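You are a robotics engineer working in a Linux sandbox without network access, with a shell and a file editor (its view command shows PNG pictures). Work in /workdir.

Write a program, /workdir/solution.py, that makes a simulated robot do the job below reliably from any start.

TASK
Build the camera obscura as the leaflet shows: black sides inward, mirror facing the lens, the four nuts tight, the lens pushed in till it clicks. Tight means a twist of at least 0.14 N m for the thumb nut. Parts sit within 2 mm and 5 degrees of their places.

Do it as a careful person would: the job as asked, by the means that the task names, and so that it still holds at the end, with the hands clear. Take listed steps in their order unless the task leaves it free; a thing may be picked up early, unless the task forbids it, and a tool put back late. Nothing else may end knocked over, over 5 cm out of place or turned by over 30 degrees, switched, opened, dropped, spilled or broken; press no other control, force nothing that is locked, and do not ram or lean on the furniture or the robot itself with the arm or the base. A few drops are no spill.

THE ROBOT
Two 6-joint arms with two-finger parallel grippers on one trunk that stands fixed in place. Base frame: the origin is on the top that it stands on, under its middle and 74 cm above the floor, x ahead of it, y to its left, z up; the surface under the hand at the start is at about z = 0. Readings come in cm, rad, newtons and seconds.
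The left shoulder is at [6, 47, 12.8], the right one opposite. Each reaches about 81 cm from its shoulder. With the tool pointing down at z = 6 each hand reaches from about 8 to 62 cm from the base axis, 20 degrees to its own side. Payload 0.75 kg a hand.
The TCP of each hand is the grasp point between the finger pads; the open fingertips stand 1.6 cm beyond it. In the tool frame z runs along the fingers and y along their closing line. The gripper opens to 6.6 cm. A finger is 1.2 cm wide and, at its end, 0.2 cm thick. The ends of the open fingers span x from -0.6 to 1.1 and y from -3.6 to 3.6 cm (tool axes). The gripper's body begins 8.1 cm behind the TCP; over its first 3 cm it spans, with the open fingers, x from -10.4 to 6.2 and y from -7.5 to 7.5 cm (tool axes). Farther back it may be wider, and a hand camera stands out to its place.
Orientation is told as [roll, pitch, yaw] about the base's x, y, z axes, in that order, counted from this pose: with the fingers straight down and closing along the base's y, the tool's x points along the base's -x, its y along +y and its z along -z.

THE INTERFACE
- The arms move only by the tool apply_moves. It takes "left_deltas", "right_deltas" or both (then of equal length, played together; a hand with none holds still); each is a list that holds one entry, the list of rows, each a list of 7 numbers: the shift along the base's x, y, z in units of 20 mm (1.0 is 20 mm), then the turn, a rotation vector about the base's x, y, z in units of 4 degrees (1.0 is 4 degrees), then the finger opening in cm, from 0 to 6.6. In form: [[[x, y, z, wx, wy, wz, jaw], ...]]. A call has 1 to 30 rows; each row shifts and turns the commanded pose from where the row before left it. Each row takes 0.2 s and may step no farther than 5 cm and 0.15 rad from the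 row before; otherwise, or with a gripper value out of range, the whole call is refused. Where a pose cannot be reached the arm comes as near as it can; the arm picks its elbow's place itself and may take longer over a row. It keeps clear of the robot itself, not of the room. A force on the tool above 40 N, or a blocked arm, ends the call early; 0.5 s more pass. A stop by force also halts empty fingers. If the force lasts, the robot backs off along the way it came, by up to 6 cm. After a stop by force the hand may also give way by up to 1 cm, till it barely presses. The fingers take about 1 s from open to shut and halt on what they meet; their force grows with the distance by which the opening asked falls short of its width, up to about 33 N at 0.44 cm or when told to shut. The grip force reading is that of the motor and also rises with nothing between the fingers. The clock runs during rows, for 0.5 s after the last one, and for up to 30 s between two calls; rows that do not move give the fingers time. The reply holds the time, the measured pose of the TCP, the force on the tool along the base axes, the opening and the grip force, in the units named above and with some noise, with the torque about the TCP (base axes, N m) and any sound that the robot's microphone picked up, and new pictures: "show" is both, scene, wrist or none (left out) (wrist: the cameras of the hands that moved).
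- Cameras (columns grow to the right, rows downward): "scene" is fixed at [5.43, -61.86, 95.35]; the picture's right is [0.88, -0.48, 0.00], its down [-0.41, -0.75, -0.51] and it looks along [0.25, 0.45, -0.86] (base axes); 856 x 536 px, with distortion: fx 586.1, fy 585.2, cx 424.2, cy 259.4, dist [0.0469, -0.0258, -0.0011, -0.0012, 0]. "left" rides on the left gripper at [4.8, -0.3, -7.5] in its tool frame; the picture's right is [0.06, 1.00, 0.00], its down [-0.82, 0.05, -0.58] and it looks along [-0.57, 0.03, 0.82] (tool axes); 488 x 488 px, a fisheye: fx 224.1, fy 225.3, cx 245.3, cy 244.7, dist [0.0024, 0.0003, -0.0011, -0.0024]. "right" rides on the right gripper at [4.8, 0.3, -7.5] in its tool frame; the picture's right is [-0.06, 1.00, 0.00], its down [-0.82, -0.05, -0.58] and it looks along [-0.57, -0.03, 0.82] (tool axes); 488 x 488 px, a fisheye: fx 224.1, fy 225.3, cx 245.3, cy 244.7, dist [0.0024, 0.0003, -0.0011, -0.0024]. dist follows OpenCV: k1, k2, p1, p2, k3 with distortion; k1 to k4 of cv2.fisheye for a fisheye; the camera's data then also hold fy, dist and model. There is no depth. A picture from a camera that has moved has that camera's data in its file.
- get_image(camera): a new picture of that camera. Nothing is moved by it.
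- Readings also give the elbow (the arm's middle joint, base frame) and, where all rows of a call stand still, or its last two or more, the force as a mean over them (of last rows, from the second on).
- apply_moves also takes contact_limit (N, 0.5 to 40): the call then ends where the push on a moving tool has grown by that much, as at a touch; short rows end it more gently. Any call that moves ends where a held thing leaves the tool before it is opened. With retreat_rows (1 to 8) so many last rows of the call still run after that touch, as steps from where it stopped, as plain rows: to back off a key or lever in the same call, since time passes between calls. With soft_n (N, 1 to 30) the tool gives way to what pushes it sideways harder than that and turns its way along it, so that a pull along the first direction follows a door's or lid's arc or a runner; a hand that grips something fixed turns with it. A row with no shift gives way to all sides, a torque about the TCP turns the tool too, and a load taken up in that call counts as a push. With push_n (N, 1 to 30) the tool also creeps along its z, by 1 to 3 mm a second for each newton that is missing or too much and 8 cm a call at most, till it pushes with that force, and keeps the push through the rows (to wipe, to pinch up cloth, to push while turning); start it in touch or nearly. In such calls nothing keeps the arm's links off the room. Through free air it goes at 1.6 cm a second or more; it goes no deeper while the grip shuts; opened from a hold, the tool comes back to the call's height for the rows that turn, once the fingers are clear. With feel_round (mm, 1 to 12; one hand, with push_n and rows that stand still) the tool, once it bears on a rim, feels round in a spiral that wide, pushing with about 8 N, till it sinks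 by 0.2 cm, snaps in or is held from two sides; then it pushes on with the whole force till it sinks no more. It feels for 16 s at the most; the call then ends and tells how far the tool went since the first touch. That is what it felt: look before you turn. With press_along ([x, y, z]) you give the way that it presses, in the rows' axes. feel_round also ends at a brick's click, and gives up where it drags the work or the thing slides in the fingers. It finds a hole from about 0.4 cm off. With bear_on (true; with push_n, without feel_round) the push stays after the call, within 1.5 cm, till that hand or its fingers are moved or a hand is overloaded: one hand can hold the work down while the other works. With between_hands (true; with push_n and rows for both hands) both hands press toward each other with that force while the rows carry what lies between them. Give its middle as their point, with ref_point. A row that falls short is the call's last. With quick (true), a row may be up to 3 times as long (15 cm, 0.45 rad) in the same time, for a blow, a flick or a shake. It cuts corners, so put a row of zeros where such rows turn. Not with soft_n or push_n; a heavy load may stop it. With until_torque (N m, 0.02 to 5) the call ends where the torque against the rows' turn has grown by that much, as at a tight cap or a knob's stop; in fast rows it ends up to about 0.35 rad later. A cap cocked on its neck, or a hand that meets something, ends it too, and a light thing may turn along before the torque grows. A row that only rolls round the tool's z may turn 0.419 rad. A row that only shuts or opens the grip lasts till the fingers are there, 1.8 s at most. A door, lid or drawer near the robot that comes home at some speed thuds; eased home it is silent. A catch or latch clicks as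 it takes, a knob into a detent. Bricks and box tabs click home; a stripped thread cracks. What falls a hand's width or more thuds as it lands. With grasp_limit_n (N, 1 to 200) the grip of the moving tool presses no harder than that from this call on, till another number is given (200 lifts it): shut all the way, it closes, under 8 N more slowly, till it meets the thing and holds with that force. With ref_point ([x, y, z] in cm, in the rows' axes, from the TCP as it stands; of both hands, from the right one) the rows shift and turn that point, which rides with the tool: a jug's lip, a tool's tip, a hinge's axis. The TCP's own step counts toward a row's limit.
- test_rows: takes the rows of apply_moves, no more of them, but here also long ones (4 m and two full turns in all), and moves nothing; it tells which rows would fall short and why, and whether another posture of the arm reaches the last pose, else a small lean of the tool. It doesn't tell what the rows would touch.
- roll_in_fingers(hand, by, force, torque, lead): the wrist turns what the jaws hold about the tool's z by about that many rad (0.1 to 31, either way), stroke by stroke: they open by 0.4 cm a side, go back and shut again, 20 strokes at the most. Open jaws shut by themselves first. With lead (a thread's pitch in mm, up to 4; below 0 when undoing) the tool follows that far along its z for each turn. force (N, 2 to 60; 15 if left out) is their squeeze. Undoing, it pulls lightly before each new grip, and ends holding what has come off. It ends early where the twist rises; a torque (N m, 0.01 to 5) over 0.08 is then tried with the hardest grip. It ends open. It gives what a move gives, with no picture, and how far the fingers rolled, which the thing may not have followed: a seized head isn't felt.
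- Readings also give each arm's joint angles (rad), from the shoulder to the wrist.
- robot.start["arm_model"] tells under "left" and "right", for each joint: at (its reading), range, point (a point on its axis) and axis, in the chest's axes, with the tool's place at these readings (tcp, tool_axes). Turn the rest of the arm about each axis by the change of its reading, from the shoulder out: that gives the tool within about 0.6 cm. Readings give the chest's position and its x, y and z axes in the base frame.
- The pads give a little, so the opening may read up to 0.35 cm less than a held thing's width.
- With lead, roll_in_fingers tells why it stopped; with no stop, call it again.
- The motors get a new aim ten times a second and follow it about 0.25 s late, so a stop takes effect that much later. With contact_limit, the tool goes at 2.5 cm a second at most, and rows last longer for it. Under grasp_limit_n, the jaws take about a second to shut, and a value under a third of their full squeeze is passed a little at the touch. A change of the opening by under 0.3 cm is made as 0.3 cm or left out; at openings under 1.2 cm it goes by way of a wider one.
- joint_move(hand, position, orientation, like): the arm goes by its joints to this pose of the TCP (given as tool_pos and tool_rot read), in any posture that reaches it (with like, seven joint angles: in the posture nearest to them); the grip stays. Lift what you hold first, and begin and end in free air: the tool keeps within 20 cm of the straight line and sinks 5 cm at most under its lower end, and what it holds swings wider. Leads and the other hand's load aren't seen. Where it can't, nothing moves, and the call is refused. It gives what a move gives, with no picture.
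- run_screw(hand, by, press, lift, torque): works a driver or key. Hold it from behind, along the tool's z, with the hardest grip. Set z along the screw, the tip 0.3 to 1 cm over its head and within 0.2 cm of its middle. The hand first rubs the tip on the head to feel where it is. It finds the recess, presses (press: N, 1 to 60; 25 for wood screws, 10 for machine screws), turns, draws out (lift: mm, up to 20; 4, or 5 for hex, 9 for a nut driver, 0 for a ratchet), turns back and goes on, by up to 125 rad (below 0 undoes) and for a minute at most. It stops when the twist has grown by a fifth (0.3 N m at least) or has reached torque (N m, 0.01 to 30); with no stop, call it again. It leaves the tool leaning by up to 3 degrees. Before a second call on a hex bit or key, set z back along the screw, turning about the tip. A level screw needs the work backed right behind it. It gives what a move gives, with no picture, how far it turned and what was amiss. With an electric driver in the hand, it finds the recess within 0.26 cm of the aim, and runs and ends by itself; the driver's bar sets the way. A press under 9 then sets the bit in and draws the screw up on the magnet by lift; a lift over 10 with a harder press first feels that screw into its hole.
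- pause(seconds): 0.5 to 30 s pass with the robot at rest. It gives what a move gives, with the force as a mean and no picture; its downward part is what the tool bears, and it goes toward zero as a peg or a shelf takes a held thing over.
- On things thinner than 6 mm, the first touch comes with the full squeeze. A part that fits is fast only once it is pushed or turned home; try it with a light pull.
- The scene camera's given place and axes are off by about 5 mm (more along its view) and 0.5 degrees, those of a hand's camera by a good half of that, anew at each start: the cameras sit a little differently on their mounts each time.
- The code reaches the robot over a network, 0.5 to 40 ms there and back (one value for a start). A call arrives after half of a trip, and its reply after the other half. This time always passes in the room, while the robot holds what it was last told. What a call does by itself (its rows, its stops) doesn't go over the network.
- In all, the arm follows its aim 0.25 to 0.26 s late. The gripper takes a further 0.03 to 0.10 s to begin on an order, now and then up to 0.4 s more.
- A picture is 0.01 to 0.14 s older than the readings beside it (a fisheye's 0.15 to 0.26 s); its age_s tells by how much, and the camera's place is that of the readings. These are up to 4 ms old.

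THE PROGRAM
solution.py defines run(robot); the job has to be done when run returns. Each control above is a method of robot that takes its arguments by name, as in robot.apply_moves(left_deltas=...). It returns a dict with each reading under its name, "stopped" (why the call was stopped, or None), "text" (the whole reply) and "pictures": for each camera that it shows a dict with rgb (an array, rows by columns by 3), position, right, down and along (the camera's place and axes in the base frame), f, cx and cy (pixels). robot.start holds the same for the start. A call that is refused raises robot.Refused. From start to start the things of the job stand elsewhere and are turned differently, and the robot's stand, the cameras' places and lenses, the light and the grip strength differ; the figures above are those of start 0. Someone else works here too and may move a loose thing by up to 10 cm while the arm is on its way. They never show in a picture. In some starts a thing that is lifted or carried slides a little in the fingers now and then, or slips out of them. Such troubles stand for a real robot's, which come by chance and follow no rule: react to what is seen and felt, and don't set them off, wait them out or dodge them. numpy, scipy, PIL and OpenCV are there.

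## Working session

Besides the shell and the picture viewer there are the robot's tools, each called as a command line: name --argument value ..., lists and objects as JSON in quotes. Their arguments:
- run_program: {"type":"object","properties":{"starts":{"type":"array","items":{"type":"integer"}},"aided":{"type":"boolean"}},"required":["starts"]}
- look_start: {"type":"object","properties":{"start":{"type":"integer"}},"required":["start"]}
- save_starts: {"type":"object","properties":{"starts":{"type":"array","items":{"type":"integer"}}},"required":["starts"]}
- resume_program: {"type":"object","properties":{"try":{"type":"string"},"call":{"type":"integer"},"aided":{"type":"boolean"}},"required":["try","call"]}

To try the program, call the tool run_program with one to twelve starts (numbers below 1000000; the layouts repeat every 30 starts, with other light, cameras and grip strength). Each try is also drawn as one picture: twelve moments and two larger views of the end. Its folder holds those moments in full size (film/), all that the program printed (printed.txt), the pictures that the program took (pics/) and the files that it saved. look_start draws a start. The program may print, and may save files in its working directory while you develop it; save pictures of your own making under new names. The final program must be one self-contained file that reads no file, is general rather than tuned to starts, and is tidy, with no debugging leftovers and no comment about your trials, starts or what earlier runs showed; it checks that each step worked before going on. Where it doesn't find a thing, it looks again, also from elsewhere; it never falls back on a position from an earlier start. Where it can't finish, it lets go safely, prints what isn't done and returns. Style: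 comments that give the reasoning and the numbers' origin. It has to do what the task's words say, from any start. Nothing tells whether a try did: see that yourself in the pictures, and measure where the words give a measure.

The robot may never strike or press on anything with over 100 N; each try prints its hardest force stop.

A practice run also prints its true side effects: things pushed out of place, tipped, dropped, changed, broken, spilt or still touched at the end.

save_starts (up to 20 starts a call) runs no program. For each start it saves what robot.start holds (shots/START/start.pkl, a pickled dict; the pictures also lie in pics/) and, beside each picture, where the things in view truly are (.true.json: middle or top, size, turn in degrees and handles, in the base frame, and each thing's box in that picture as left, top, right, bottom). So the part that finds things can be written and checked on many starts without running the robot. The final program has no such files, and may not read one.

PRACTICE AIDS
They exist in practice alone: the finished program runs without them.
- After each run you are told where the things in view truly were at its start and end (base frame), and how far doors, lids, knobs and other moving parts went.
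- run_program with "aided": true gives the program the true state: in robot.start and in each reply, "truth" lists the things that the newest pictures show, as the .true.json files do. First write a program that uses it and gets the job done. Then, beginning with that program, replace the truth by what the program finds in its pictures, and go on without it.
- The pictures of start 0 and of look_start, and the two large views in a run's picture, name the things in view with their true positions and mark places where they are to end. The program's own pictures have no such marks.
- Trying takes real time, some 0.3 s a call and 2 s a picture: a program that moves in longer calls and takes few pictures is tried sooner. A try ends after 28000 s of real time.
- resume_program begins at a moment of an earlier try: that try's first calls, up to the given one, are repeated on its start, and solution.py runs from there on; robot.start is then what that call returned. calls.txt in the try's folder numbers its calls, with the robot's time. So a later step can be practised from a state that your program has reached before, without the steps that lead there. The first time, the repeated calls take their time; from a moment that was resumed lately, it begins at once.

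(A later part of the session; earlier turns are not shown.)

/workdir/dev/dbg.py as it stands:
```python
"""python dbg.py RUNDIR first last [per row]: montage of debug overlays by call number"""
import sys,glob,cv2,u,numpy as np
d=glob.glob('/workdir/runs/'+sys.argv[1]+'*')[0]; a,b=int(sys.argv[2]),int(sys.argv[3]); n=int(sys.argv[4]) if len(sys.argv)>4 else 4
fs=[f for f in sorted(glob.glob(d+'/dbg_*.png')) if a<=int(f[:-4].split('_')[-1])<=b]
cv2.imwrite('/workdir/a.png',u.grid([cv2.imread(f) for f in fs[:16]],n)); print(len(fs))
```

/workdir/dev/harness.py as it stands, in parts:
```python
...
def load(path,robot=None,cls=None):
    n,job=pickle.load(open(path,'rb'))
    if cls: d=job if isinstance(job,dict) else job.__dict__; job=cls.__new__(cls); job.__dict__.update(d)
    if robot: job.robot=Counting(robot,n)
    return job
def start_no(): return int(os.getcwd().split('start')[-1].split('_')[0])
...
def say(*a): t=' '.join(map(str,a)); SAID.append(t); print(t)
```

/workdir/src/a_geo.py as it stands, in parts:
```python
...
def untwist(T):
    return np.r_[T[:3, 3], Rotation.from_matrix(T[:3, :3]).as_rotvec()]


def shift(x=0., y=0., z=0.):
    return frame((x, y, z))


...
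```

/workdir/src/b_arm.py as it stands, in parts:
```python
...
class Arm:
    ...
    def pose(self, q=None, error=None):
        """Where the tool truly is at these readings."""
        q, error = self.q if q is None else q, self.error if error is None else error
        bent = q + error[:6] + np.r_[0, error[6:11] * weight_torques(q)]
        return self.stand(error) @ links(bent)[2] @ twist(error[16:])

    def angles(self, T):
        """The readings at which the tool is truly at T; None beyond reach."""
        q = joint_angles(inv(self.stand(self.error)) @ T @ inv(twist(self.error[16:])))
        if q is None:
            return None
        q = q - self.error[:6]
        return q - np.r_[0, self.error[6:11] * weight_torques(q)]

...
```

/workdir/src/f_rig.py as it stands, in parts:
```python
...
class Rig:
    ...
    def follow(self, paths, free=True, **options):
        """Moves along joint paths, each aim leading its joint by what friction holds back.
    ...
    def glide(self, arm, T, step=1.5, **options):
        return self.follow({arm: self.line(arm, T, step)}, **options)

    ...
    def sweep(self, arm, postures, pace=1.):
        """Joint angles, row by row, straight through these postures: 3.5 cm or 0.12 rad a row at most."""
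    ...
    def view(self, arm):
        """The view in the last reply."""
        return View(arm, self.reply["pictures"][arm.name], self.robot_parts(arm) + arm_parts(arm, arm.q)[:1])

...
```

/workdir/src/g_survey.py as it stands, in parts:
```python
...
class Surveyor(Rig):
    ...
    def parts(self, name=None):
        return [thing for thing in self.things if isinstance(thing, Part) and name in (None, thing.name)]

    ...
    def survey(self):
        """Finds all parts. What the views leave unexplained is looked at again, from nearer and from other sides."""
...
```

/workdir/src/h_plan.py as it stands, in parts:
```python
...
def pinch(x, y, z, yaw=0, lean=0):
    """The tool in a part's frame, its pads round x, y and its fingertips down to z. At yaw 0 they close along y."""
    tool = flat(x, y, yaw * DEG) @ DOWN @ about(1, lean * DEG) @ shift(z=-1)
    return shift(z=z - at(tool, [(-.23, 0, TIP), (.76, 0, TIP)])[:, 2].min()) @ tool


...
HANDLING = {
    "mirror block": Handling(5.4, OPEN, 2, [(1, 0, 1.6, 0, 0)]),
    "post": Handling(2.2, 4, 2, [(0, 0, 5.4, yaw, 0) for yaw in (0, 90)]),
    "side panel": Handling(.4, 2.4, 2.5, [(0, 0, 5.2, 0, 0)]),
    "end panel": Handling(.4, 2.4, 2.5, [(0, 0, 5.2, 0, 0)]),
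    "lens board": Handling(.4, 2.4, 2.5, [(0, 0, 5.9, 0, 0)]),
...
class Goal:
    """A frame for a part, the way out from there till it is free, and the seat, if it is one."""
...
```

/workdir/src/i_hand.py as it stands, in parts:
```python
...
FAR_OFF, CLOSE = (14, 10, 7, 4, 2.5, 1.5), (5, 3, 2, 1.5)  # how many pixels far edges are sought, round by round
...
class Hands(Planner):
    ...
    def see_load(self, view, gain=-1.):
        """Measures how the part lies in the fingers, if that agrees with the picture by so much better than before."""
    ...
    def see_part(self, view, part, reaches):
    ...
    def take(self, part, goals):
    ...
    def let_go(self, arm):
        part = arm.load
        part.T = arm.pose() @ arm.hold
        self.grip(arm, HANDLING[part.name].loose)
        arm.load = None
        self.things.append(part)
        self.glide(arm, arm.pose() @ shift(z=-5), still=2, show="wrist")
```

run_program --starts '[0,1,2,6,11,18,21,24]'

```text
start 0: the program ran to its end; ended at 222 s after 78 calls; force stops 0; side effects: obscura post3 is still touched; picture: runs/028_start0/film.png
truly, at the start (base frame, cm): camera base middle [25.4, -7.8, 5.5], turned -3.0 degrees; mirror block middle [30.5, -53.0, 3.1], turned -109.0 degrees; grooved post middle [55.8, 18.9, 4.0], turned -66.0 degrees; grooved post middle [19.7, 12.7, 4.0], turned -174.0 degrees; grooved post middle [37.1, 32.0, 4.0], turned -128.0 degrees; grooved post middle [32.2, 18.8, 4.0], turned -178.0 degrees; side panel middle [27.5, 11.8, 4.6], turned -102.0 degrees; side panel middle [39.4, 11.5, 4.6], turned -65.0 degrees; end panel middle [30.4, 29.8, 4.6], turned -99.0 degrees; lens board middle [16.6, 20.3, 4.6], turned -80.0 degrees; top plate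 middle [21.8, -32.9, 1.4], turned -11.0 degrees; frosted screen middle [59.4, -44.5, 0.7], turned -105.0 degrees; viewing hood middle [44.3, -26.4, 2.8], turned 35.0 degrees; thumb nut middle [36.9, 24.7, 0.6], turned 29.0 degrees; thumb nut middle [35.1, -35.2, 0.6], turned 101.0 degrees; thumb nut middle [43.6, -15.5, 0.6], turned -164.0 degrees
truly, at the end (base frame, cm): camera base middle [25.4, -7.8, 5.5], turned -3.0 degrees; mirror block middle [30.5, -52.9, 3.1], turned -109.0 degrees; grooved post middle [55.8, 18.9, 4.0], turned -66.0 degrees; grooved post middle [19.6, 12.8, 4.0], turned 96.0 degrees; grooved post middle [37.1, 32.0, 4.0], turned -128.0 degrees; grooved post middle [31.9, 18.9, 6.9], turned -178.0 degrees; side panel middle [27.5, 11.8, 4.6], turned -102.0 degrees; side panel middle [39.4, 11.5, 4.6], turned -65.0 degrees; end panel middle [30.4, 29.8, 4.6], turned -99.0 degrees; lens board middle [16.6, 20.3, 4.6], turned -80.0 degrees; top plate middle [21.8, -32.9, 1.4], turned -11.0 degrees; frosted screen middle [59.4, -44.5, 0.7], turned -105.0 degrees; viewing hood middle [44.3, -26.4, 2.8], turned 35.0 degrees; thumb nut middle [36.9, 24.7, 0.6], turned 29.0 degrees; thumb nut middle [35.1, -35.2, 0.6], turned 101.0 degrees; thumb nut middle [43.6, -15.5, 0.6], turned -164.0 degrees
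y: f(robot)
         ~^^^^^^^
  File "solution.py", line 38, in run
    job.settle(arm,shift(z=1.3 if part.kind.stand else .6)@T0@inv(arm.hold),.06,arm.hold[:3,3],6); job.glide(arm,shift(z=.05)@T0@inv(arm.hold)); job.let_go(arm); job.see_part(job.view(arm),part,FAR_OFF)
    ~~~~~~~~~~^^^^^^^^^^^^^^^^^^^^^^^^^^^^^^^^^^^^^^^^^^^^^^^^^^^^^^^^^^^^^^^^^^^^^^^^^^^^^^^^^^^
  File "/workdir/src/f_rig.py", line 137, in settle
    path = self.line(arm, T)
  File "/workdir/src/f_rig.py", line 118, in line
    raise Trouble("a straight move is out of reach")
f_rig.Trouble: a straight move is out of reach

start 1: the program ran to its end; ended at 482 s after 239 calls; force stops 3, the hardest at 49 N; side effects: none; picture: runs/028_start1/film.png
truly, at the start (base frame, cm): camera base middle [26.7, -12.3, 5.5], turned -77.0 degrees; mirror block middle [25.4, -52.1, 3.1], turned -62.0 degrees; grooved post middle [38.7, -6.3, 4.0], turned -65.0 degrees; grooved post middle [36.5, 14.2, 4.0], turned -83.0 degrees; grooved post middle [27.3, 25.1, 4.0], turned 148.0 degrees; grooved post middle [45.6, 28.9, 4.0], turned -137.0 degrees; side panel middle [23.4, 8.7, 4.6], turned -114.0 degrees; side panel middle [33.0, 7.8, 4.6], turned -89.0 degrees; end panel middle [38.5, 22.2, 4.6], turned -112.0 degrees; lens board middle [10.9, 26.5, 4.6], turned -59.0 degrees; top plate middle [27.8, -34.0, 1.4], turned 20.0 degrees; frosted screen middle [36.0, -50.3, 0.7], turned 105.0 degrees; viewing hood middle [66.9, -45.8, 2.8], turned -74.0 degrees; thumb nut middle [50.5, -21.4, 0.6], turned 124.0 degrees; thumb nut middle [48.9, -4.5, 0.6], turned -63.0 degrees; thumb nut middle [46.8, -26.2, 0.6], turned 109.0 degrees
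truly, at the end (base frame, cm): camera base middle [26.7, -12.3, 5.5], turned -77.0 degrees; mirror block middle [25.2, -52.1, 3.1], turned -62.0 degrees; grooved post middle [38.7, -6.2, 4.0], turned 24.0 degrees; grooved post middle [36.5, 14.2, 4.0], turned -83.0 degrees; grooved post middle [27.2, 25.1, 4.0], turned 58.0 degrees; grooved post middle [45.6, 28.9, 4.0], turned -137.0 degrees; side panel middle [23.4, 8.7, 4.6], turned -114.0 degrees; side panel middle [33.2, 7.9, 4.6], turned -89.0 degrees; end panel middle [34.3, 23.7, 1.3], turned -112.0 degrees; lens board middle [7.6, 23.9, 1.1], turned -54.0 degrees; top plate middle [27.8, -34.0, 1.4], turned 20.0 degrees; frosted screen middle [36.3, -50.4, 0.7], turned 105.0 degrees; viewing hood middle [67.1, -45.9, 2.8], turned -74.0 degrees; thumb nut middle [50.6, -21.1, 0.6], turned 125.0 degrees; thumb nut middle [48.9, -4.5, 0.6], turned -63.0 degrees; thumb nut middle [47.1, -26.3, 0.6], turned 108.0 degrees
mirr post post side['back -0,-2,-2'] end ['lift -0,-1,2', 'go -1,2,-2'] lens top  nut nut['lift 2,-3,-1'] scre hood lens

start 2: the program ran to its end; ended at 242 s after 47 calls; force stops 0; side effects: none; picture: runs/028_start2/film.png
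truly, at the start (base frame, cm): camera base middle [31.6, -0.6, 5.5], turned -163.0 degrees; mirror block middle [20.6, -39.8, 3.1], turned -53.0 degrees; grooved post middle [53.1, 25.7, 4.0], turned -163.0 degrees; grooved post middle [43.9, 35.6, 4.0], turned 27.0 degrees; grooved post middle [14.2, 20.7, 4.0], turned 140.0 degrees; grooved post middle [22.1, 36.7, 4.0], turned -49.0 degrees; side panel middle [23.0, 26.2, 4.6], turned -114.0 degrees; side panel middle [41.4, 20.7, 4.6], turned -84.0 degrees; end panel middle [34.1, 30.0, 4.6], turned -92.0 degrees; lens board middle [11.5, 28.6, 4.6], turned -78.0 degrees; top plate middle [27.8, -23.2, 1.4], turned 15.0 degrees; frosted screen middle [32.7, -43.6, 0.7], turned -59.0 degrees; viewing hood middle [48.5, -26.8, 2.8], turned -11.0 degrees; thumb nut middle [48.9, 19.1, 0.6], turned -149.0 degrees; thumb nut middle [51.2, 8.0, 0.6], turned -35.0 degrees; thumb nut middle [32.8, 14.8, 0.6], turned 29.0 degrees
truly, at the end (base frame, cm): camera base middle [31.6, -0.6, 5.5], turned -163.0 degrees; mirror block middle [20.6, -39.8, 3.1], turned -53.0 degrees; grooved post middle [53.1, 25.7, 4.0], turned -163.0 degrees; grooved post middle [43.9, 35.6, 4.0], turned 27.0 degrees; grooved post middle [14.2, 20.7, 4.0], turned 140.0 degrees; grooved post middle [22.1, 36.7, 4.0], turned -49.0 degrees; side panel middle [23.0, 26.2, 4.6], turned -114.0 degrees; side panel middle [41.4, 20.7, 4.6], turned -84.0 degrees; end panel middle [34.1, 30.0, 4.6], turned -92.0 degrees; lens board middle [11.5, 28.6, 4.6], turned -78.0 degrees; top plate middle [27.8, -23.2, 1.4], turned 15.0 degrees; frosted screen middle [32.7, -43.6, 0.7], turned -59.0 degrees; viewing hood middle [48.5, -26.8, 2.8], turned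 -11.0 degrees; thumb nut middle [48.9, 19.1, 0.6], turned -149.0 degrees; thumb nut middle [51.2, 8.0, 0.6], turned -35.0 degrees; thumb nut middle [32.8, 14.8, 0.6], turned 29.0 degrees
Traceback (most recent call last):
  File "/workdir/dev/harness.py", line 47, in run
    try: f(robot)
         ~^^^^^^^
  File "solution.py", line 19, in run
    job=J(Counting(robot)); job.survey(); job.built=[job.base]; save(job,'survey'); res=[]
                            ~~~~~~~~~~^^
  File "/workdir/src/g_survey.py", line 78, in survey
    raise Trouble("not found: " + ", ".join(kind.name for kind in lacking))
f_rig.Trouble: not found: nut

start 6: the program ran to its end; ended at 184 s after 53 calls; force stops 0; side effects: obscura post2 is still touched; obscura post2 does not stay where it was left; picture: runs/028_start6/film.png
truly, at the start (base frame, cm): camera base middle [21.1, 21.5, 5.5], turned 61.0 degrees; mirror block middle [25.4, -22.6, 3.1], turned -98.0 degrees; grooved post middle [37.7, 28.0, 4.0], turned -172.0 degrees; grooved post middle [43.0, 64.2, 4.0], turned -109.0 degrees; grooved post middle [39.7, 22.1, 4.0], turned -142.0 degrees; grooved post middle [30.7, 46.4, 4.0], turned 35.0 degrees; side panel middle [24.2, 42.5, 4.6], turned -98.0 degrees; side panel middle [35.5, 38.1, 4.6], turned -88.0 degrees; end panel middle [41.0, 51.7, 4.6], turned -68.0 degrees; lens board middle [27.5, 54.3, 4.6], turned -82.0 degrees; top plate middle [23.5, -5.3, 1.4], turned 91.0 degrees; frosted screen middle [41.3, -25.4, 0.7], turned -27.0 degrees; viewing hood middle [51.1, -11.7, 2.8], turned 92.0 degrees; thumb nut middle [50.3, 37.4, 0.6], turned 34.0 degrees; thumb nut middle [41.9, 12.0, 0.6], turned -132.0 degrees; thumb nut middle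 [50.0, 20.3, 0.6], turned 33.0 degrees
truly, at the end (base frame, cm): camera base middle [21.1, 21.5, 5.5], turned 61.0 degrees; mirror block middle [25.6, -22.4, 3.1], turned -98.0 degrees; grooved post middle [37.7, 28.0, 4.0], turned -172.0 degrees; grooved post middle [43.0, 64.2, 4.0], turned -109.0 degrees; grooved post middle [39.8, 22.6, 6.1], turned -142.0 degrees; grooved post middle [30.7, 46.4, 4.0], turned 35.0 degrees; side panel middle [24.2, 42.5, 4.6], turned -98.0 degrees; side panel middle [35.5, 38.1, 4.6], turned -88.0 degrees; end panel middle [41.0, 51.7, 4.6], turned -68.0 degrees; lens board middle [27.5, 54.3, 4.6], turned -82.0 degrees; top plate middle [23.5, -5.3, 1.4], turned 91.0 degrees; frosted screen middle [41.3, -25.4, 0.7], turned -27.0 degrees; viewing hood middle [51.1, -11.7, 2.8], turned 92.0 degrees; thumb nut middle [50.3, 37.4, 0.6], turned 34.0 degrees; thumb nut middle [41.9, 12.0, 0.6], turned -132.0 degrees; thumb nut middle [50.0, 20.3, 0.6], turned 33.0 degrees
y: f(robot)
         ~^^^^^^^
  File "solution.py", line 38, in run
    job.settle(arm,shift(z=1.3 if part.kind.stand else .6)@T0@inv(arm.hold),.06,arm.hold[:3,3],6); job.glide(arm,shift(z=.05)@T0@inv(arm.hold)); job.let_go(arm); job.see_part(job.view(arm),part,FAR_OFF)
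    ~~~~~~~~~~^^^^^^^^^^^^^^^^^^^^^^^^^^^^^^^^^^^^^^^^^^^^^^^^^^^^^^^^^^^^^^^^^^^^^^^^^^^^^^^^^^^
  File "/workdir/src/f_rig.py", line 137, in settle
    path = self.line(arm, T)
  File "/workdir/src/f_rig.py", line 118, in line
    raise Trouble("a straight move is out of reach")
f_rig.Trouble: a straight move is out of reach

start 11: the program ran to its end; ended at 290 s after 125 calls; force stops 0; side effects: none; picture: runs/028_start11/film.png
truly, at the start (base frame, cm): camera base middle [25.6, 3.8, 5.5], turned -9.0 degrees; mirror block middle [18.1, -28.9, 3.1], turned -91.0 degrees; grooved post middle [47.3, 5.7, 4.0], turned -33.0 degrees; grooved post middle [47.2, 30.7, 4.0], turned -141.0 degrees; grooved post middle [8.3, 9.7, 4.0], turned 28.0 degrees; grooved post middle [11.2, 26.6, 4.0], turned -64.0 degrees; side panel middle [25.8, 25.3, 4.6], turned -97.0 degrees; side panel middle [35.2, 22.5, 4.6], turned -82.0 degrees; end panel middle [37.2, 37.5, 4.6], turned -81.0 degrees; lens board middle [20.4, 37.7, 4.6], turned -102.0 degrees; top plate middle [33.4, -25.9, 1.4], turned -177.0 degrees; frosted screen middle [44.7, -40.1, 0.7], turned 22.0 degrees; viewing hood middle [48.3, -7.8, 2.8], turned -98.0 degrees; thumb nut middle [44.9, -17.2, 0.6], turned -105.0 degrees; thumb nut middle [13.2, -15.7, 0.6], turned -120.0 degrees; thumb nut middle [24.2, -12.7, 0.6], turned -24.0 degrees
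truly, at the end (base frame, cm): camera base middle [25.6, 3.8, 5.5], turned -9.0 degrees; mirror block middle [18.0, -29.0, 3.1], turned -90.0 degrees; grooved post middle [47.3, 5.7, 4.0], turned -33.0 degrees; grooved post middle [47.2, 30.7, 4.0], turned -141.0 degrees; grooved post middle [8.2, 9.7, 4.0], turned 28.0 degrees; grooved post middle [11.2, 26.6, 4.0], turned 25.0 degrees; side panel middle [25.9, 25.2, 4.6], turned -96.0 degrees; side panel middle [35.2, 22.5, 4.6], turned -82.0 degrees; end panel middle [37.1, 38.4, 4.6], turned -81.0 degrees; lens board middle [20.2, 37.8, 4.6], turned -102.0 degrees; top plate middle [33.5, -19.4, 1.4], turned -175.0 degrees; frosted screen middle [44.7, -40.1, 0.7], turned 22.0 degrees; viewing hood middle [48.3, -7.8, 2.8], turned -98.0 degrees; thumb nut middle [44.9, -17.2, 0.6], turned -105.0 degrees; thumb nut middle [13.2, -15.7, 0.6], turned -120.0 degrees; thumb nut middle [41.1, 5.9, 0.6], turned -57.0 degrees
mirr['back -1,2,3'] post['go -1,3,1'] post['back -1,3,1'] side end ['lift -1,4,-8'] lens top ['lift DROP']

start 18: the program ran to its end; ended at 470 s after 234 calls; force stops 0; side effects: none; picture: runs/028_start18/film.png
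truly, at the start (base frame, cm): camera base middle [20.2, 9.3, 5.5], turned 1.0 degrees; mirror block middle [19.4, -30.7, 3.1], turned -88.0 degrees; grooved post middle [41.1, 26.8, 4.0], turned 87.0 degrees; grooved post middle [46.3, 30.2, 4.0], turned -71.0 degrees; grooved post middle [46.5, 44.5, 4.0], turned -107.0 degrees; grooved post middle [33.3, 31.2, 4.0], turned 92.0 degrees; side panel middle [21.8, 28.5, 4.6], turned -94.0 degrees; side panel middle [32.7, 20.5, 4.6], turned -88.0 degrees; end panel middle [28.3, 39.6, 4.6], turned -52.0 degrees; lens board middle [10.4, 32.5, 4.6], turned -120.0 degrees; top plate middle [26.2, -11.3, 1.4], turned 12.0 degrees; frosted screen middle [60.4, -32.4, 0.7], turned -169.0 degrees; viewing hood middle [44.1, -20.1, 2.8], turned 72.0 degrees; thumb nut middle [32.9, 50.7, 0.6], turned 65.0 degrees; thumb nut middle [38.9, 1.6, 0.6], turned -131.0 degrees; thumb nut middle [37.3, 10.8, 0.6], turned 77.0 degrees
truly, at the end (base frame, cm): camera base middle [20.2, 9.3, 5.5], turned 1.0 degrees; mirror block middle [19.5, -30.7, 3.1], turned -87.0 degrees; grooved post middle [41.1, 26.9, 4.0], turned 87.0 degrees; grooved post middle [46.3, 30.2, 4.0], turned -71.0 degrees; grooved post middle [46.5, 44.5, 4.0], turned -107.0 degrees; grooved post middle [33.5, 31.1, 4.0], turned 93.0 degrees; side panel middle [21.8, 28.5, 4.6], turned -94.0 degrees; side panel middle [32.6, 20.6, 4.6], turned -88.0 degrees; end panel middle [28.5, 39.4, 4.6], turned -53.0 degrees; lens board middle [10.4, 32.6, 4.6], turned -120.0 degrees; top plate middle [26.1, -11.4, 1.4], turned 11.0 degrees; frosted screen middle [60.3, -32.5, 0.7], turned -169.0 degrees; viewing hood middle [44.2, -20.0, 2.8], turned 72.0 degrees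; thumb nut middle [33.0, 50.8, 0.6], turned 66.0 degrees; thumb nut middle [38.9, 1.6, 0.6], turned -131.0 degrees; thumb nut middle [37.5, 10.6, 0.6], turned 77.0 degrees
mirr post post side['lift -1,-0,4', 'go -3,0,-2', 'back 1,2,-3'] end ['lift 0,-3,2', 'back 1,-4,2'] lens top  nut nut scre hood lens

start 21: the program ran to its end; ended at 452 s after 229 calls; force stops 0; side effects: none; picture: runs/028_start21/film.png
truly, at the start (base frame, cm): camera base middle [17.4, 3.7, 5.5], turned 94.0 degrees; mirror block middle [25.8, -42.9, 3.1], turned -45.0 degrees; grooved post middle [42.7, 18.1, 4.0], turned 17.0 degrees; grooved post middle [47.8, 30.8, 4.0], turned 152.0 degrees; grooved post middle [54.8, 25.6, 4.0], turned 124.0 degrees; grooved post middle [35.8, 15.3, 4.0], turned 41.0 degrees; side panel middle [23.3, 22.6, 4.6], turned -103.0 degrees; side panel middle [33.9, 25.4, 4.6], turned -84.0 degrees; end panel middle [36.2, 39.6, 4.6], turned -110.0 degrees; lens board middle [23.8, 37.6, 4.6], turned -123.0 degrees; top plate middle [16.3, -19.6, 1.4], turned -160.0 degrees; frosted screen middle [52.7, -41.5, 0.7], turned 100.0 degrees; viewing hood middle [37.8, 4.9, 2.8], turned 78.0 degrees; thumb nut middle [60.0, 30.2, 0.6], turned 123.0 degrees; thumb nut middle [30.3, -3.0, 0.6], turned 1.0 degrees; thumb nut middle [39.1, -7.6, 0.6], turned -122.0 degrees
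truly, at the end (base frame, cm): camera base middle [17.4, 3.7, 5.5], turned 94.0 degrees; mirror block middle [25.7, -42.9, 3.1], turned -44.0 degrees; grooved post middle [42.7, 18.0, 4.0], turned 17.0 degrees; grooved post middle [47.8, 30.8, 4.0], turned 62.0 degrees; grooved post middle [54.8, 25.6, 4.0], turned 124.0 degrees; grooved post middle [35.8, 15.3, 4.0], turned 41.0 degrees; side panel middle [23.3, 22.6, 4.6], turned -103.0 degrees; side panel middle [33.9, 25.2, 4.6], turned -84.0 degrees; end panel middle [36.3, 39.8, 4.6], turned -107.0 degrees; lens board middle [23.8, 37.7, 4.6], turned -123.0 degrees; top plate middle [16.3, -19.5, 1.4], turned -160.0 degrees; frosted screen middle [52.9, -41.6, 0.7], turned 100.0 degrees; viewing hood middle [38.0, 4.7, 2.8], turned 78.0 degrees; thumb nut middle [60.0, 30.2, 0.6], turned 123.0 degrees; thumb nut middle [30.3, -3.0, 0.6], turned 1.0 degrees; thumb nut middle [39.3, -7.5, 0.6], turned -122.0 degrees
mirr post post side['lift 0,1,-2'] end ['lift 1,4,-7', 'go 0,2,6'] lens['lift -1,3,-2', 'go 0,-2,3'] top  nut nut scre hood['go 0,4,-1'] lens

start 24: the program ran to its end; ended at 230 s after 63 calls; force stops 0; side effects: obscura post0 is still touched; picture: runs/028_start24/film.png
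truly, at the start (base frame, cm): camera base middle [17.8, -8.7, 5.5], turned -102.0 degrees; mirror block middle [27.6, -45.2, 3.1], turned -94.0 degrees; grooved post middle [26.8, 5.2, 4.0], turned 148.0 degrees; grooved post middle [36.1, -16.0, 4.0], turned 80.0 degrees; grooved post middle [13.9, 19.2, 4.0], turned -11.0 degrees; grooved post middle [35.9, 9.7, 4.0], turned -45.0 degrees; side panel middle [7.9, 9.7, 4.6], turned -60.0 degrees; side panel middle [18.5, 13.3, 4.6], turned -90.0 degrees; end panel middle [26.6, 17.8, 4.6], turned -88.0 degrees; lens board middle [6.7, 29.8, 4.6], turned -56.0 degrees; top plate middle [21.8, -31.9, 1.4], turned -165.0 degrees; frosted screen middle [-4.3, -29.0, 0.7], turned -68.0 degrees; viewing hood middle [22.8, -59.9, 2.8], turned -81.0 degrees; thumb nut middle [37.3, -22.9, 0.6], turned 71.0 degrees; thumb nut middle [-1.7, -21.6, 0.6], turned 85.0 degrees; thumb nut middle [30.9, -19.6, 0.6], turned -100.0 degrees
truly, at the end (base frame, cm): camera base middle [17.8, -8.7, 5.5], turned -102.0 degrees; mirror block middle [27.6, -45.2, 3.1], turned -94.0 degrees; grooved post middle [26.6, 5.3, 6.3], turned 148.0 degrees; grooved post middle [36.1, -16.0, 4.0], turned 80.0 degrees; grooved post middle [13.9, 19.2, 4.0], turned -11.0 degrees; grooved post middle [35.9, 9.7, 4.0], turned -45.0 degrees; side panel middle [7.9, 9.7, 4.6], turned -60.0 degrees; side panel middle [18.5, 13.3, 4.6], turned -90.0 degrees; end panel middle [26.6, 17.8, 4.6], turned -88.0 degrees; lens board middle [6.7, 29.8, 4.6], turned -56.0 degrees; top plate middle [21.8, -31.9, 1.4], turned -165.0 degrees; frosted screen middle [-4.3, -29.0, 0.7], turned -68.0 degrees; viewing hood middle [22.8, -59.9, 2.8], turned -81.0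 degrees; thumb nut middle [37.3, -22.9, 0.6], turned 71.0 degrees; thumb nut middle [-1.7, -21.6, 0.6], turned 85.0 degrees; thumb nut middle [30.9, -19.6, 0.6], turned -100.0 degrees
y: f(robot)
         ~^^^^^^^
  File "solution.py", line 38, in run
    job.settle(arm,shift(z=1.3 if part.kind.stand else .6)@T0@inv(arm.hold),.06,arm.hold[:3,3],6); job.glide(arm,shift(z=.05)@T0@inv(arm.hold)); job.let_go(arm); job.see_part(job.view(arm),part,FAR_OFF)
    ~~~~~~~~~~^^^^^^^^^^^^^^^^^^^^^^^^^^^^^^^^^^^^^^^^^^^^^^^^^^^^^^^^^^^^^^^^^^^^^^^^^^^^^^^^^^^
  File "/workdir/src/f_rig.py", line 137, in settle
    path = self.line(arm, T)
  File "/workdir/src/f_rig.py", line 118, in line
    raise Trouble("a straight move is out of reach")
f_rig.Trouble: a straight move is out of reach
```

```bash
cd /workdir; tail -22 runs/028_start11/log.txt | cut -c1-170; grep -h "take\|gap [0-9.]* [0-9]" runs/028_start18/log.txt | paste - - | cut -c1-100; cat runs/028_start2/log.txt | head -8
```

```text
left_tool_pos: [31.31, 47.13, 28.12]
left_tool_rot: [0.003, -0.001, 2.4]
left_wrist_force: [-2.3, 0.0, -1.7]
left_mean force: [-2.22, -0.26, -1.55]
left_wrist_torque: [0.05, -0.15, -0.03]
left_finger_gap: 1.69
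left_grip_force: 0.1
left_joint angles: [-0.007, -0.335, 0.0, 1.738, 0.002, 1.74, 2.393]
left_elbow: [1.78, 46.99, 43.1]
right_tool_pos: [37.3, -25.43, 5.79]
right_tool_rot: [-0.009, 0.015, -3.119]
right_wrist_force: [-0.8, -0.4, -4.5]
right_mean force: [-0.98, -1.08, -4.89]
right_wrist_torque: [0.02, -0.13, 0.03]
right_finger_gap: 0.0
right_grip_force: 19.8
right_joint angles: [0.604, 0.201, 0.0, 1.904, -0.002, 1.019, -2.56]
right_elbow: [15.7, -40.31, 41.01]
right joints allow a turn about the tool's z of: [5.585, -0.349]
chest position: [-0.01, 0.01, 12.8]
chest axes: [[1.0, 0.0, 0.0], [0.0, 1.0, 0.0], [0.0, 0.0, 1.0]]
mirr['back -1,2,3'] post['go -1,3,1'] post['back -1,3,1'] side end ['lift -1,4,-8'] lens top ['lift DROP']
  take mirror block right cost 0.0 lean 0	gap 5.3 33.0
  take post left cost 0.0 lean 0	gap 2.13 33.3
  take post left cost 0.0 lean 0	gap 2.11 32.5
  take side panel left cost 0.0 lean 0	gap 0.29 33.0
  take end panel left cost 0.0 lean 0	gap 0.29 32.6
  take lens board left cost 0.9 lean 15	gap 0.29 32.5
  take top plate right cost 0.0 lean 0	gap 1.69 33.0
  take nut left cost 0.0 lean 0	gap 1.96 32.7
  take nut left cost 0.2 lean 15	gap 1.92 33.1
  take screen right cost 0.2 lean 15	gap 5.68 33.1
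  take hood right cost 0.0 lean 0	gap 0.17 33.6
  take lens right cost 0.0 lean 0	gap 3.57 33.0
survey 0 31 agree 0.83 missing ['nut']
survey 0 31 agree 0.83 missing ['nut']
survey 1 35 agree 0.83 missing ['nut']
survey 2 41 agree 0.83 missing ['nut']
survey 3 49 agree 0.83 missing ['nut']
Traceback (most recent call last):
  File "/workdir/dev/harness.py", line 47, in run
    try: f(robot)
```

```bash
cd /workdir; grep -v "^left\|^right\|^chest" runs/028_start11/log.txt | tail -14 | cut -c1-170; cd dev; python dbg.py 028_start11 112 125 4; python - <<'E'
import json
for c in ('scene','left','right'):
    print(c,[(t['centre']) for t in json.load(open(f'/workdir/shots/2/pics/000_{c}.true.json'))['things'] if 'nut' in t['name']])
E
```

```text
   109 hold 0.76 0.67 0.73 0.58 mm [ 0.4  0.1 -0.5] deg [-0.1 -0.3  0.1]
gap 0.29 24.9
   110 hold 0.86 0.81 0.81 0.83 mm [ 0.6 -0.  -0.8] deg [ 0.2  0.3 -0.1]
   111 hold 0.64 0.72 0.57 0.60 mm [-1.3 -0.   1.5] deg [-0.1  0.5  0.1]
   116 part 0.45 mm [-1.3  1.4 -0.4] deg [-0.1 -0.   3.6]
   118 part 0.61 mm [-0.9 -0.6  0.9] deg [-0.1 -0.1 -0.1]
  take top plate right cost 0.0 lean 0
   120 part 0.09 mm [ 2.9  1.7 -0.3] deg [ 0.  -0.1 -1.6]
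   122 at grasp off mm [ 0.2 -0.3 -0.1] deg [-0.1  0.1  0.2] Fz -1.8 gap 3.4
   123 shut off mm [ 0.5 -0.1  0.3] deg [-0.   0.1  0. ] Fz -2.4 gap 0.0
   124 hold 0.23 0.07 0.08 0.11 mm [ 3.7 -0.1 -0.8] deg [ 0.1  1.8 -1.6]
gap 0.0 19.8
clock: 289.6
mirr['back -1,2,3'] post['go -1,3,1'] post['back -1,3,1'] side end ['lift -1,4,-8'] lens top ['lift DROP']
4
scene [[48.9, 19.1, 0.6], [51.2, 8.0, 0.6], [32.8, 14.8, 0.6]]
left [[48.9, 19.1, 0.6], [51.2, 8.0, 0.6], [32.8, 14.8, 0.6]]
right [[48.9, 19.1, 0.6], [51.2, 8.0, 0.6], [32.8, 14.8, 0.6]]
```

View /workdir/a.png

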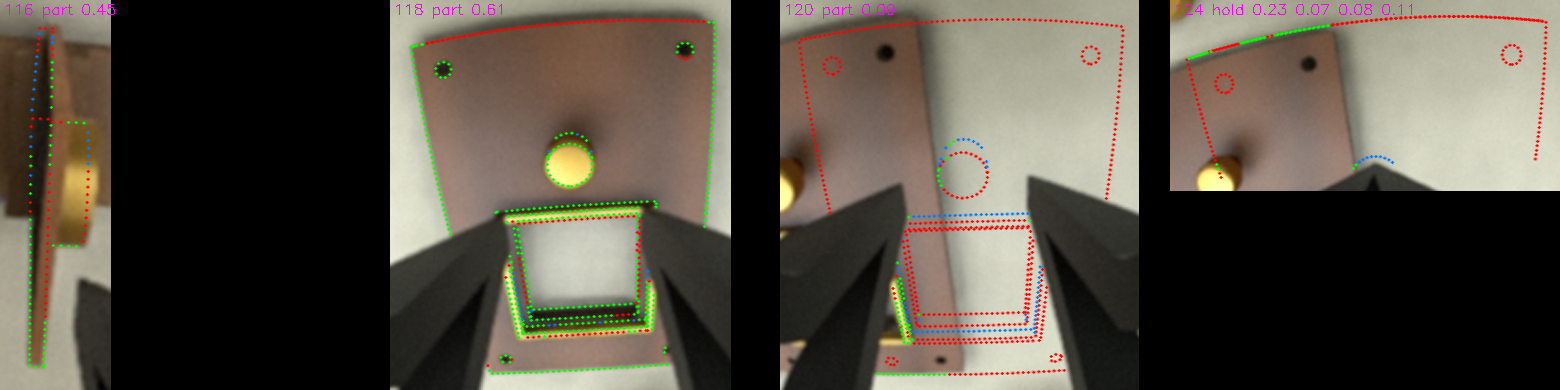

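View /workdir/runs/028_start2/film.png

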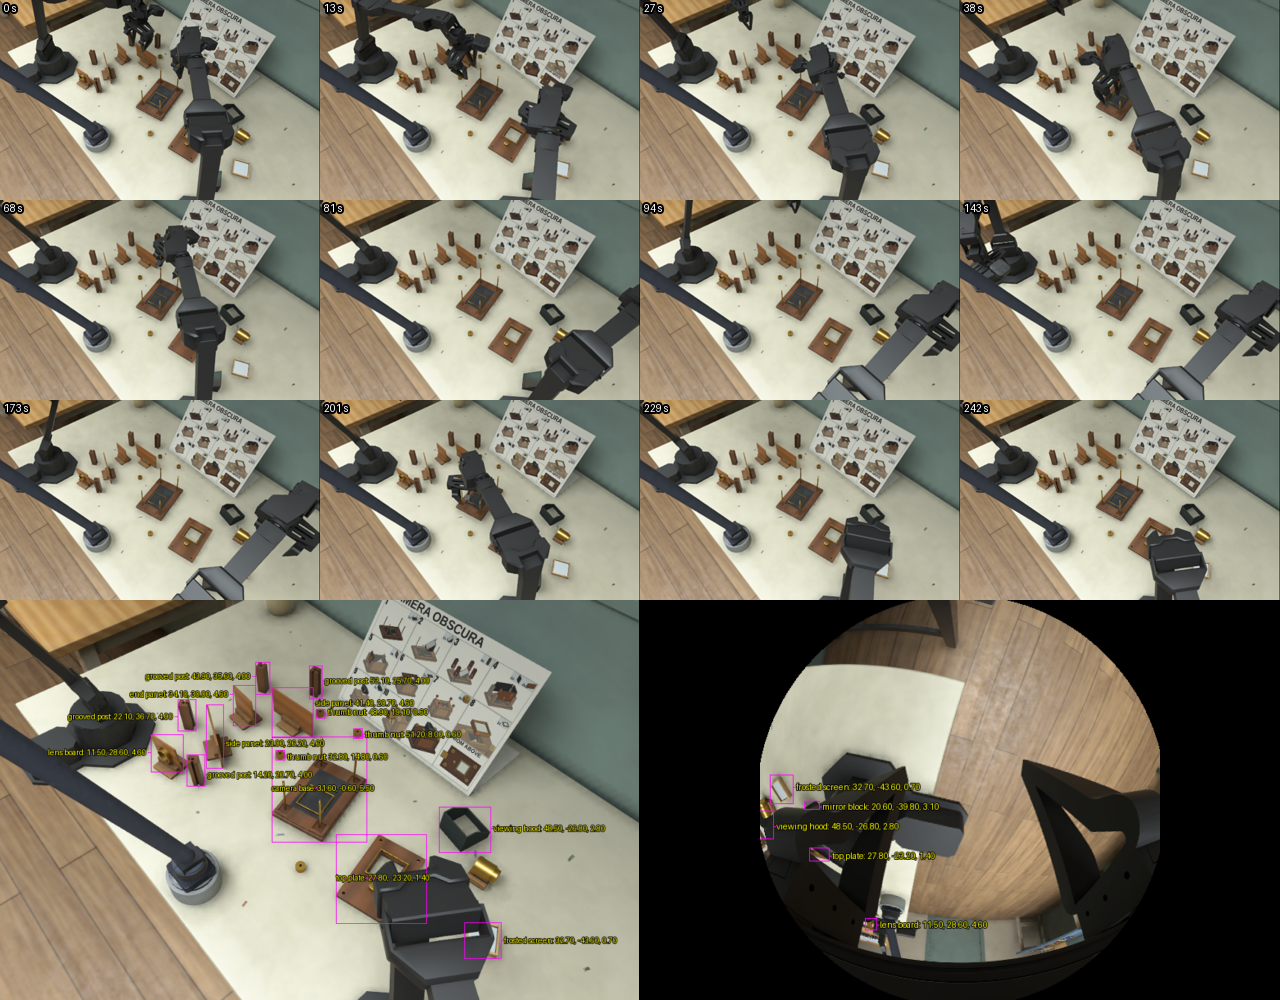

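```bash
cd /workdir
grep -h "survey\] call" runs/028_start*/log.txt; cat > solution.py <<'E'
import os; os.environ['OPENBLAS_NUM_THREADS']='1'
import sys; sys.path.insert(0,'/workdir/dev')
from harness import *
from i_hand import *
class J(Hands,Debug): pass
@quiet
def run(robot):
    job=load('/workdir/runs/026_start%d/survey.pkl'%start_no(),robot,J)
    part=job.parts('mirror block')[0]; T0=part.T
    for h,lean in ((0,15),(0,-15),(180,15),(180,-15),(0,30),(0,-30),(180,30),(180,-30)):
        H=HANDLING['mirror block']; H.grasps=[(pinch(1,0,1.6,h,lean),0)]
        try: arm,goal=job.take(part,[Goal(part.T,np.array([0,0,2.]))])
        except Trouble: continue
        h0=inv(H.grasps[0][0]); P=arm.pose()
        out=['%.1f'%(untwist(arm.hold@inv(h0))[4]/DEG)]
        for d in ((0,0,0),(0,0,10),(6,0,10),(0,0,0)):
            job.follow({arm:job.sweep(arm,[arm.q,arm.angles(shift(*d)@P)],.8)},still=2,show='wrist'); v=job.view(arm)
            f=job.see_load(v); e=untwist(arm.hold@inv(h0)); out.append('%.1f/%.1f'%(e[4]/DEG,(arm.hold[2,3]-h0[2,3])*10))
        say(h,lean,'tcp',inv(h0)[:3,3].round(1),' '.join(out))
        job.glide(arm,shift(z=.5)@T0@inv(arm.hold)); job.glide(arm,shift(z=-.05)@T0@inv(arm.hold)); job.let_go(arm); job.see_part(job.view(arm),part,FAR_OFF); T0=part.T
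E
```

```text
[survey] call 22 t=100 cpu=47
[survey] call 25 t=107 cpu=47
[survey] call 21 t=90 cpu=45
[survey] call 23 t=101 cpu=49
[survey] call 24 t=104 cpu=46
[survey] call 30 t=158 cpu=61
[survey] call 23 t=99 cpu=50
```

resume_program --try "026_start18" --call 23

```text
start 18: the program ran to its end; ended at 226 s after 81 calls; force stops 0; side effects: none; picture: runs/029_start18/film.png
truly, at the start (base frame, cm): camera base middle [20.2, 9.3, 5.5], turned 1.0 degrees; mirror block middle [19.4, -30.7, 3.1], turned -88.0 degrees; grooved post middle [41.1, 26.8, 4.0], turned 87.0 degrees; grooved post middle [46.3, 30.2, 4.0], turned -71.0 degrees; grooved post middle [46.5, 44.5, 4.0], turned -107.0 degrees; grooved post middle [33.3, 31.2, 4.0], turned 92.0 degrees; side panel middle [21.8, 28.5, 4.6], turned -94.0 degrees; side panel middle [32.7, 20.5, 4.6], turned -88.0 degrees; end panel middle [28.3, 39.6, 4.6], turned -52.0 degrees; lens board middle [10.4, 32.5, 4.6], turned -120.0 degrees; top plate middle [26.2, -11.3, 1.4], turned 12.0 degrees; frosted screen middle [60.4, -32.4, 0.7], turned -169.0 degrees; viewing hood middle [44.1, -20.1, 2.8], turned 72.0 degrees; thumb nut middle [32.9, 50.7, 0.6], turned 65.0 degrees; thumb nut middle [38.9, 1.6, 0.6], turned -131.0 degrees; thumb nut middle [37.3, 10.8, 0.6], turned 77.0 degrees
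truly, at the end (base frame, cm): camera base middle [20.2, 9.3, 5.5], turned 1.0 degrees; mirror block middle [19.7, -39.1, 2.7], turned -85.0 degrees; grooved post middle [41.1, 26.8, 4.0], turned 87.0 degrees; grooved post middle [46.3, 30.2, 4.0], turned -71.0 degrees; grooved post middle [46.5, 44.5, 4.0], turned -107.0 degrees; grooved post middle [33.3, 31.2, 4.0], turned 92.0 degrees; side panel middle [21.8, 28.5, 4.6], turned -94.0 degrees; side panel middle [32.7, 20.5, 4.6], turned -88.0 degrees; end panel middle [28.3, 39.6, 4.6], turned -52.0 degrees; lens board middle [10.4, 32.5, 4.6], turned -120.0 degrees; top plate middle [26.2, -11.3, 1.4], turned 12.0 degrees; frosted screen middle [60.4, -32.4, 0.7], turned -169.0 degrees; viewing hood middle [44.1, -20.1, 2.8], turned 72.0 degrees; thumb nut middle [32.9, 50.7, 0.6], turned 65.0 degrees; thumb nut middle [38.9, 1.6, 0.6], turned -131.0 degrees; thumb nut middle [37.3, 10.8, 0.6], turned 77.0 degrees
0 -15 tcp [0.7 0.  3.4] 2.6 2.6/-2.7 2.6/-2.8 -0.6/-2.0 2.5/-2.7
180 15 tcp [0.7 0.  3.3] 4.3 5.7/1.9 5.6/1.8 5.7/2.0 5.7/1.8
180 -15 tcp [ 1.3 -0.   3.4] -0.2 -0.2/-1.3 -0.1/-1.2 -0.1/-1.3 -0.1/-1.3
0 -30 tcp [0.5 0.  3.5] 1.2 1.2/-0.9 -0.3/2.2 -0.4/2.2 -0.3/2.1
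180 30 tcp [0.5 0.  3.2] 0.6 0.6/-1.0 -1.0/-1.2 -0.8/-0.2 -1.3/-0.0
```

```bash
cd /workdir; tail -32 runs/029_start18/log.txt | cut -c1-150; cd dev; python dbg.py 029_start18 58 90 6
```

```text
    59 hold 0.69 0.88 mm [ 0.1 -0.1  0.2] deg [-0.1 -0.2  0.4]
    60 hold 0.88 0.88 mm [-0. -0.  0.] deg [-0.  0.  0.]
    61 hold 0.94 0.95 mm [-0.1  0.   0.1] deg [-0.   0.  -0.1]
    62 hold 0.94 0.95 mm [ 0. -0. -0.] deg [0. 0. 0.]
    63 hold 0.88 0.88 mm [ 0.  0. -0.] deg [ 0.  0. -0.]
180 -15 tcp [ 1.3 -0.   3.4] -0.2 -0.2/-1.3 -0.1/-1.2 -0.1/-1.3 -0.1/-1.3
    67 part 0.84 mm [ 0.4 -0.2  0.9] deg [-0.3  0.1  0.3]
    69 part 0.84 mm [-0.2 -0.2 -1.7] deg [-0.   0.  -0.2]
  take mirror block right cost 0.0 lean 30
    71 part 0.87 mm [0.  0.3 0.3] deg [-0.  -0.   0.2]
    73 at grasp off mm [ 0.3 -0.6 -1. ] deg [-0.1  0.  -0. ] Fz 1.5 gap 6.59
    74 shut off mm [ 0.8 -0.2 -1.1] deg [-0.1  0.  -0.2] Fz 1.2 gap 5.3
    75 hold 0.68 0.78 mm [-0.1  0.2  0.6] deg [ 0.1  1.2 -0.4]
    76 hold 0.78 0.78 mm [ 0.  0. -0.] deg [ 0.1 -0.  -0. ]
    77 hold 0.10 0.88 mm [1.7 0.  2.5] deg [ 0.1 -1.5  0.1]
    78 hold 0.88 0.88 mm [0.  0.  0.1] deg [ 0. -0.  0.]
    79 hold 0.78 0.78 mm [ 0.  -0.  -0.1] deg [-0.  0. -0.]
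0 -30 tcp [0.5 0.  3.5] 1.2 1.2/-0.9 -0.3/2.2 -0.4/2.2 -0.3/2.1
    83 part 0.86 mm [-0.2  0.3 -0.5] deg [-0.   0.   0.2]
    85 part 0.00 mm [-0.5  0.5 -0.5] deg [-0.   0.  -0.1]
  take mirror block right cost 0.0 lean 30
    87 part 0.00 mm [-0. -0. -0.] deg [0. 0. 0.]
    94 at grasp off mm [-0.3 -0.6 -0.7] deg [-0.2  0.2  0.3] Fz 0.0 gap 6.59
    95 shut off mm [-0.5 -0.8 -0.8] deg [-0.2  0.1  0.2] Fz 0.7 gap 5.3
    96 hold 0.00 0.00 mm [ 0.5 -0.1 -0.1] deg [0.1 0.6 0.2]
    97 hold 0.00 0.00 mm [-0. -0.  0.] deg [ 0. -0.  0.]
   stop: ['stopped in row 6 (right hand): the held thing left the tool; the commanded pose is now the measured one']
    98 hold 0.00 0.00 mm [ 0.7 -0.2  0.4] deg [ 0.  -1.6 -1.5]
    99 hold 0.00 0.00 mm [-1.5  0.   0.9] deg [-0.   0.2  0.1]
   100 hold 0.00 0.00 mm [ 0.  -0.   0.3] deg [ 0.  -0.5 -0.9]
180 30 tcp [0.5 0.  3.2] 0.6 0.6/-1.0 -1.0/-1.2 -0.8/-0.2 -1.3/-0.0
   104 part 0.00 mm [ 0.2 -1.6 -0.1] deg [-0.  -0.   2.9]
16
```

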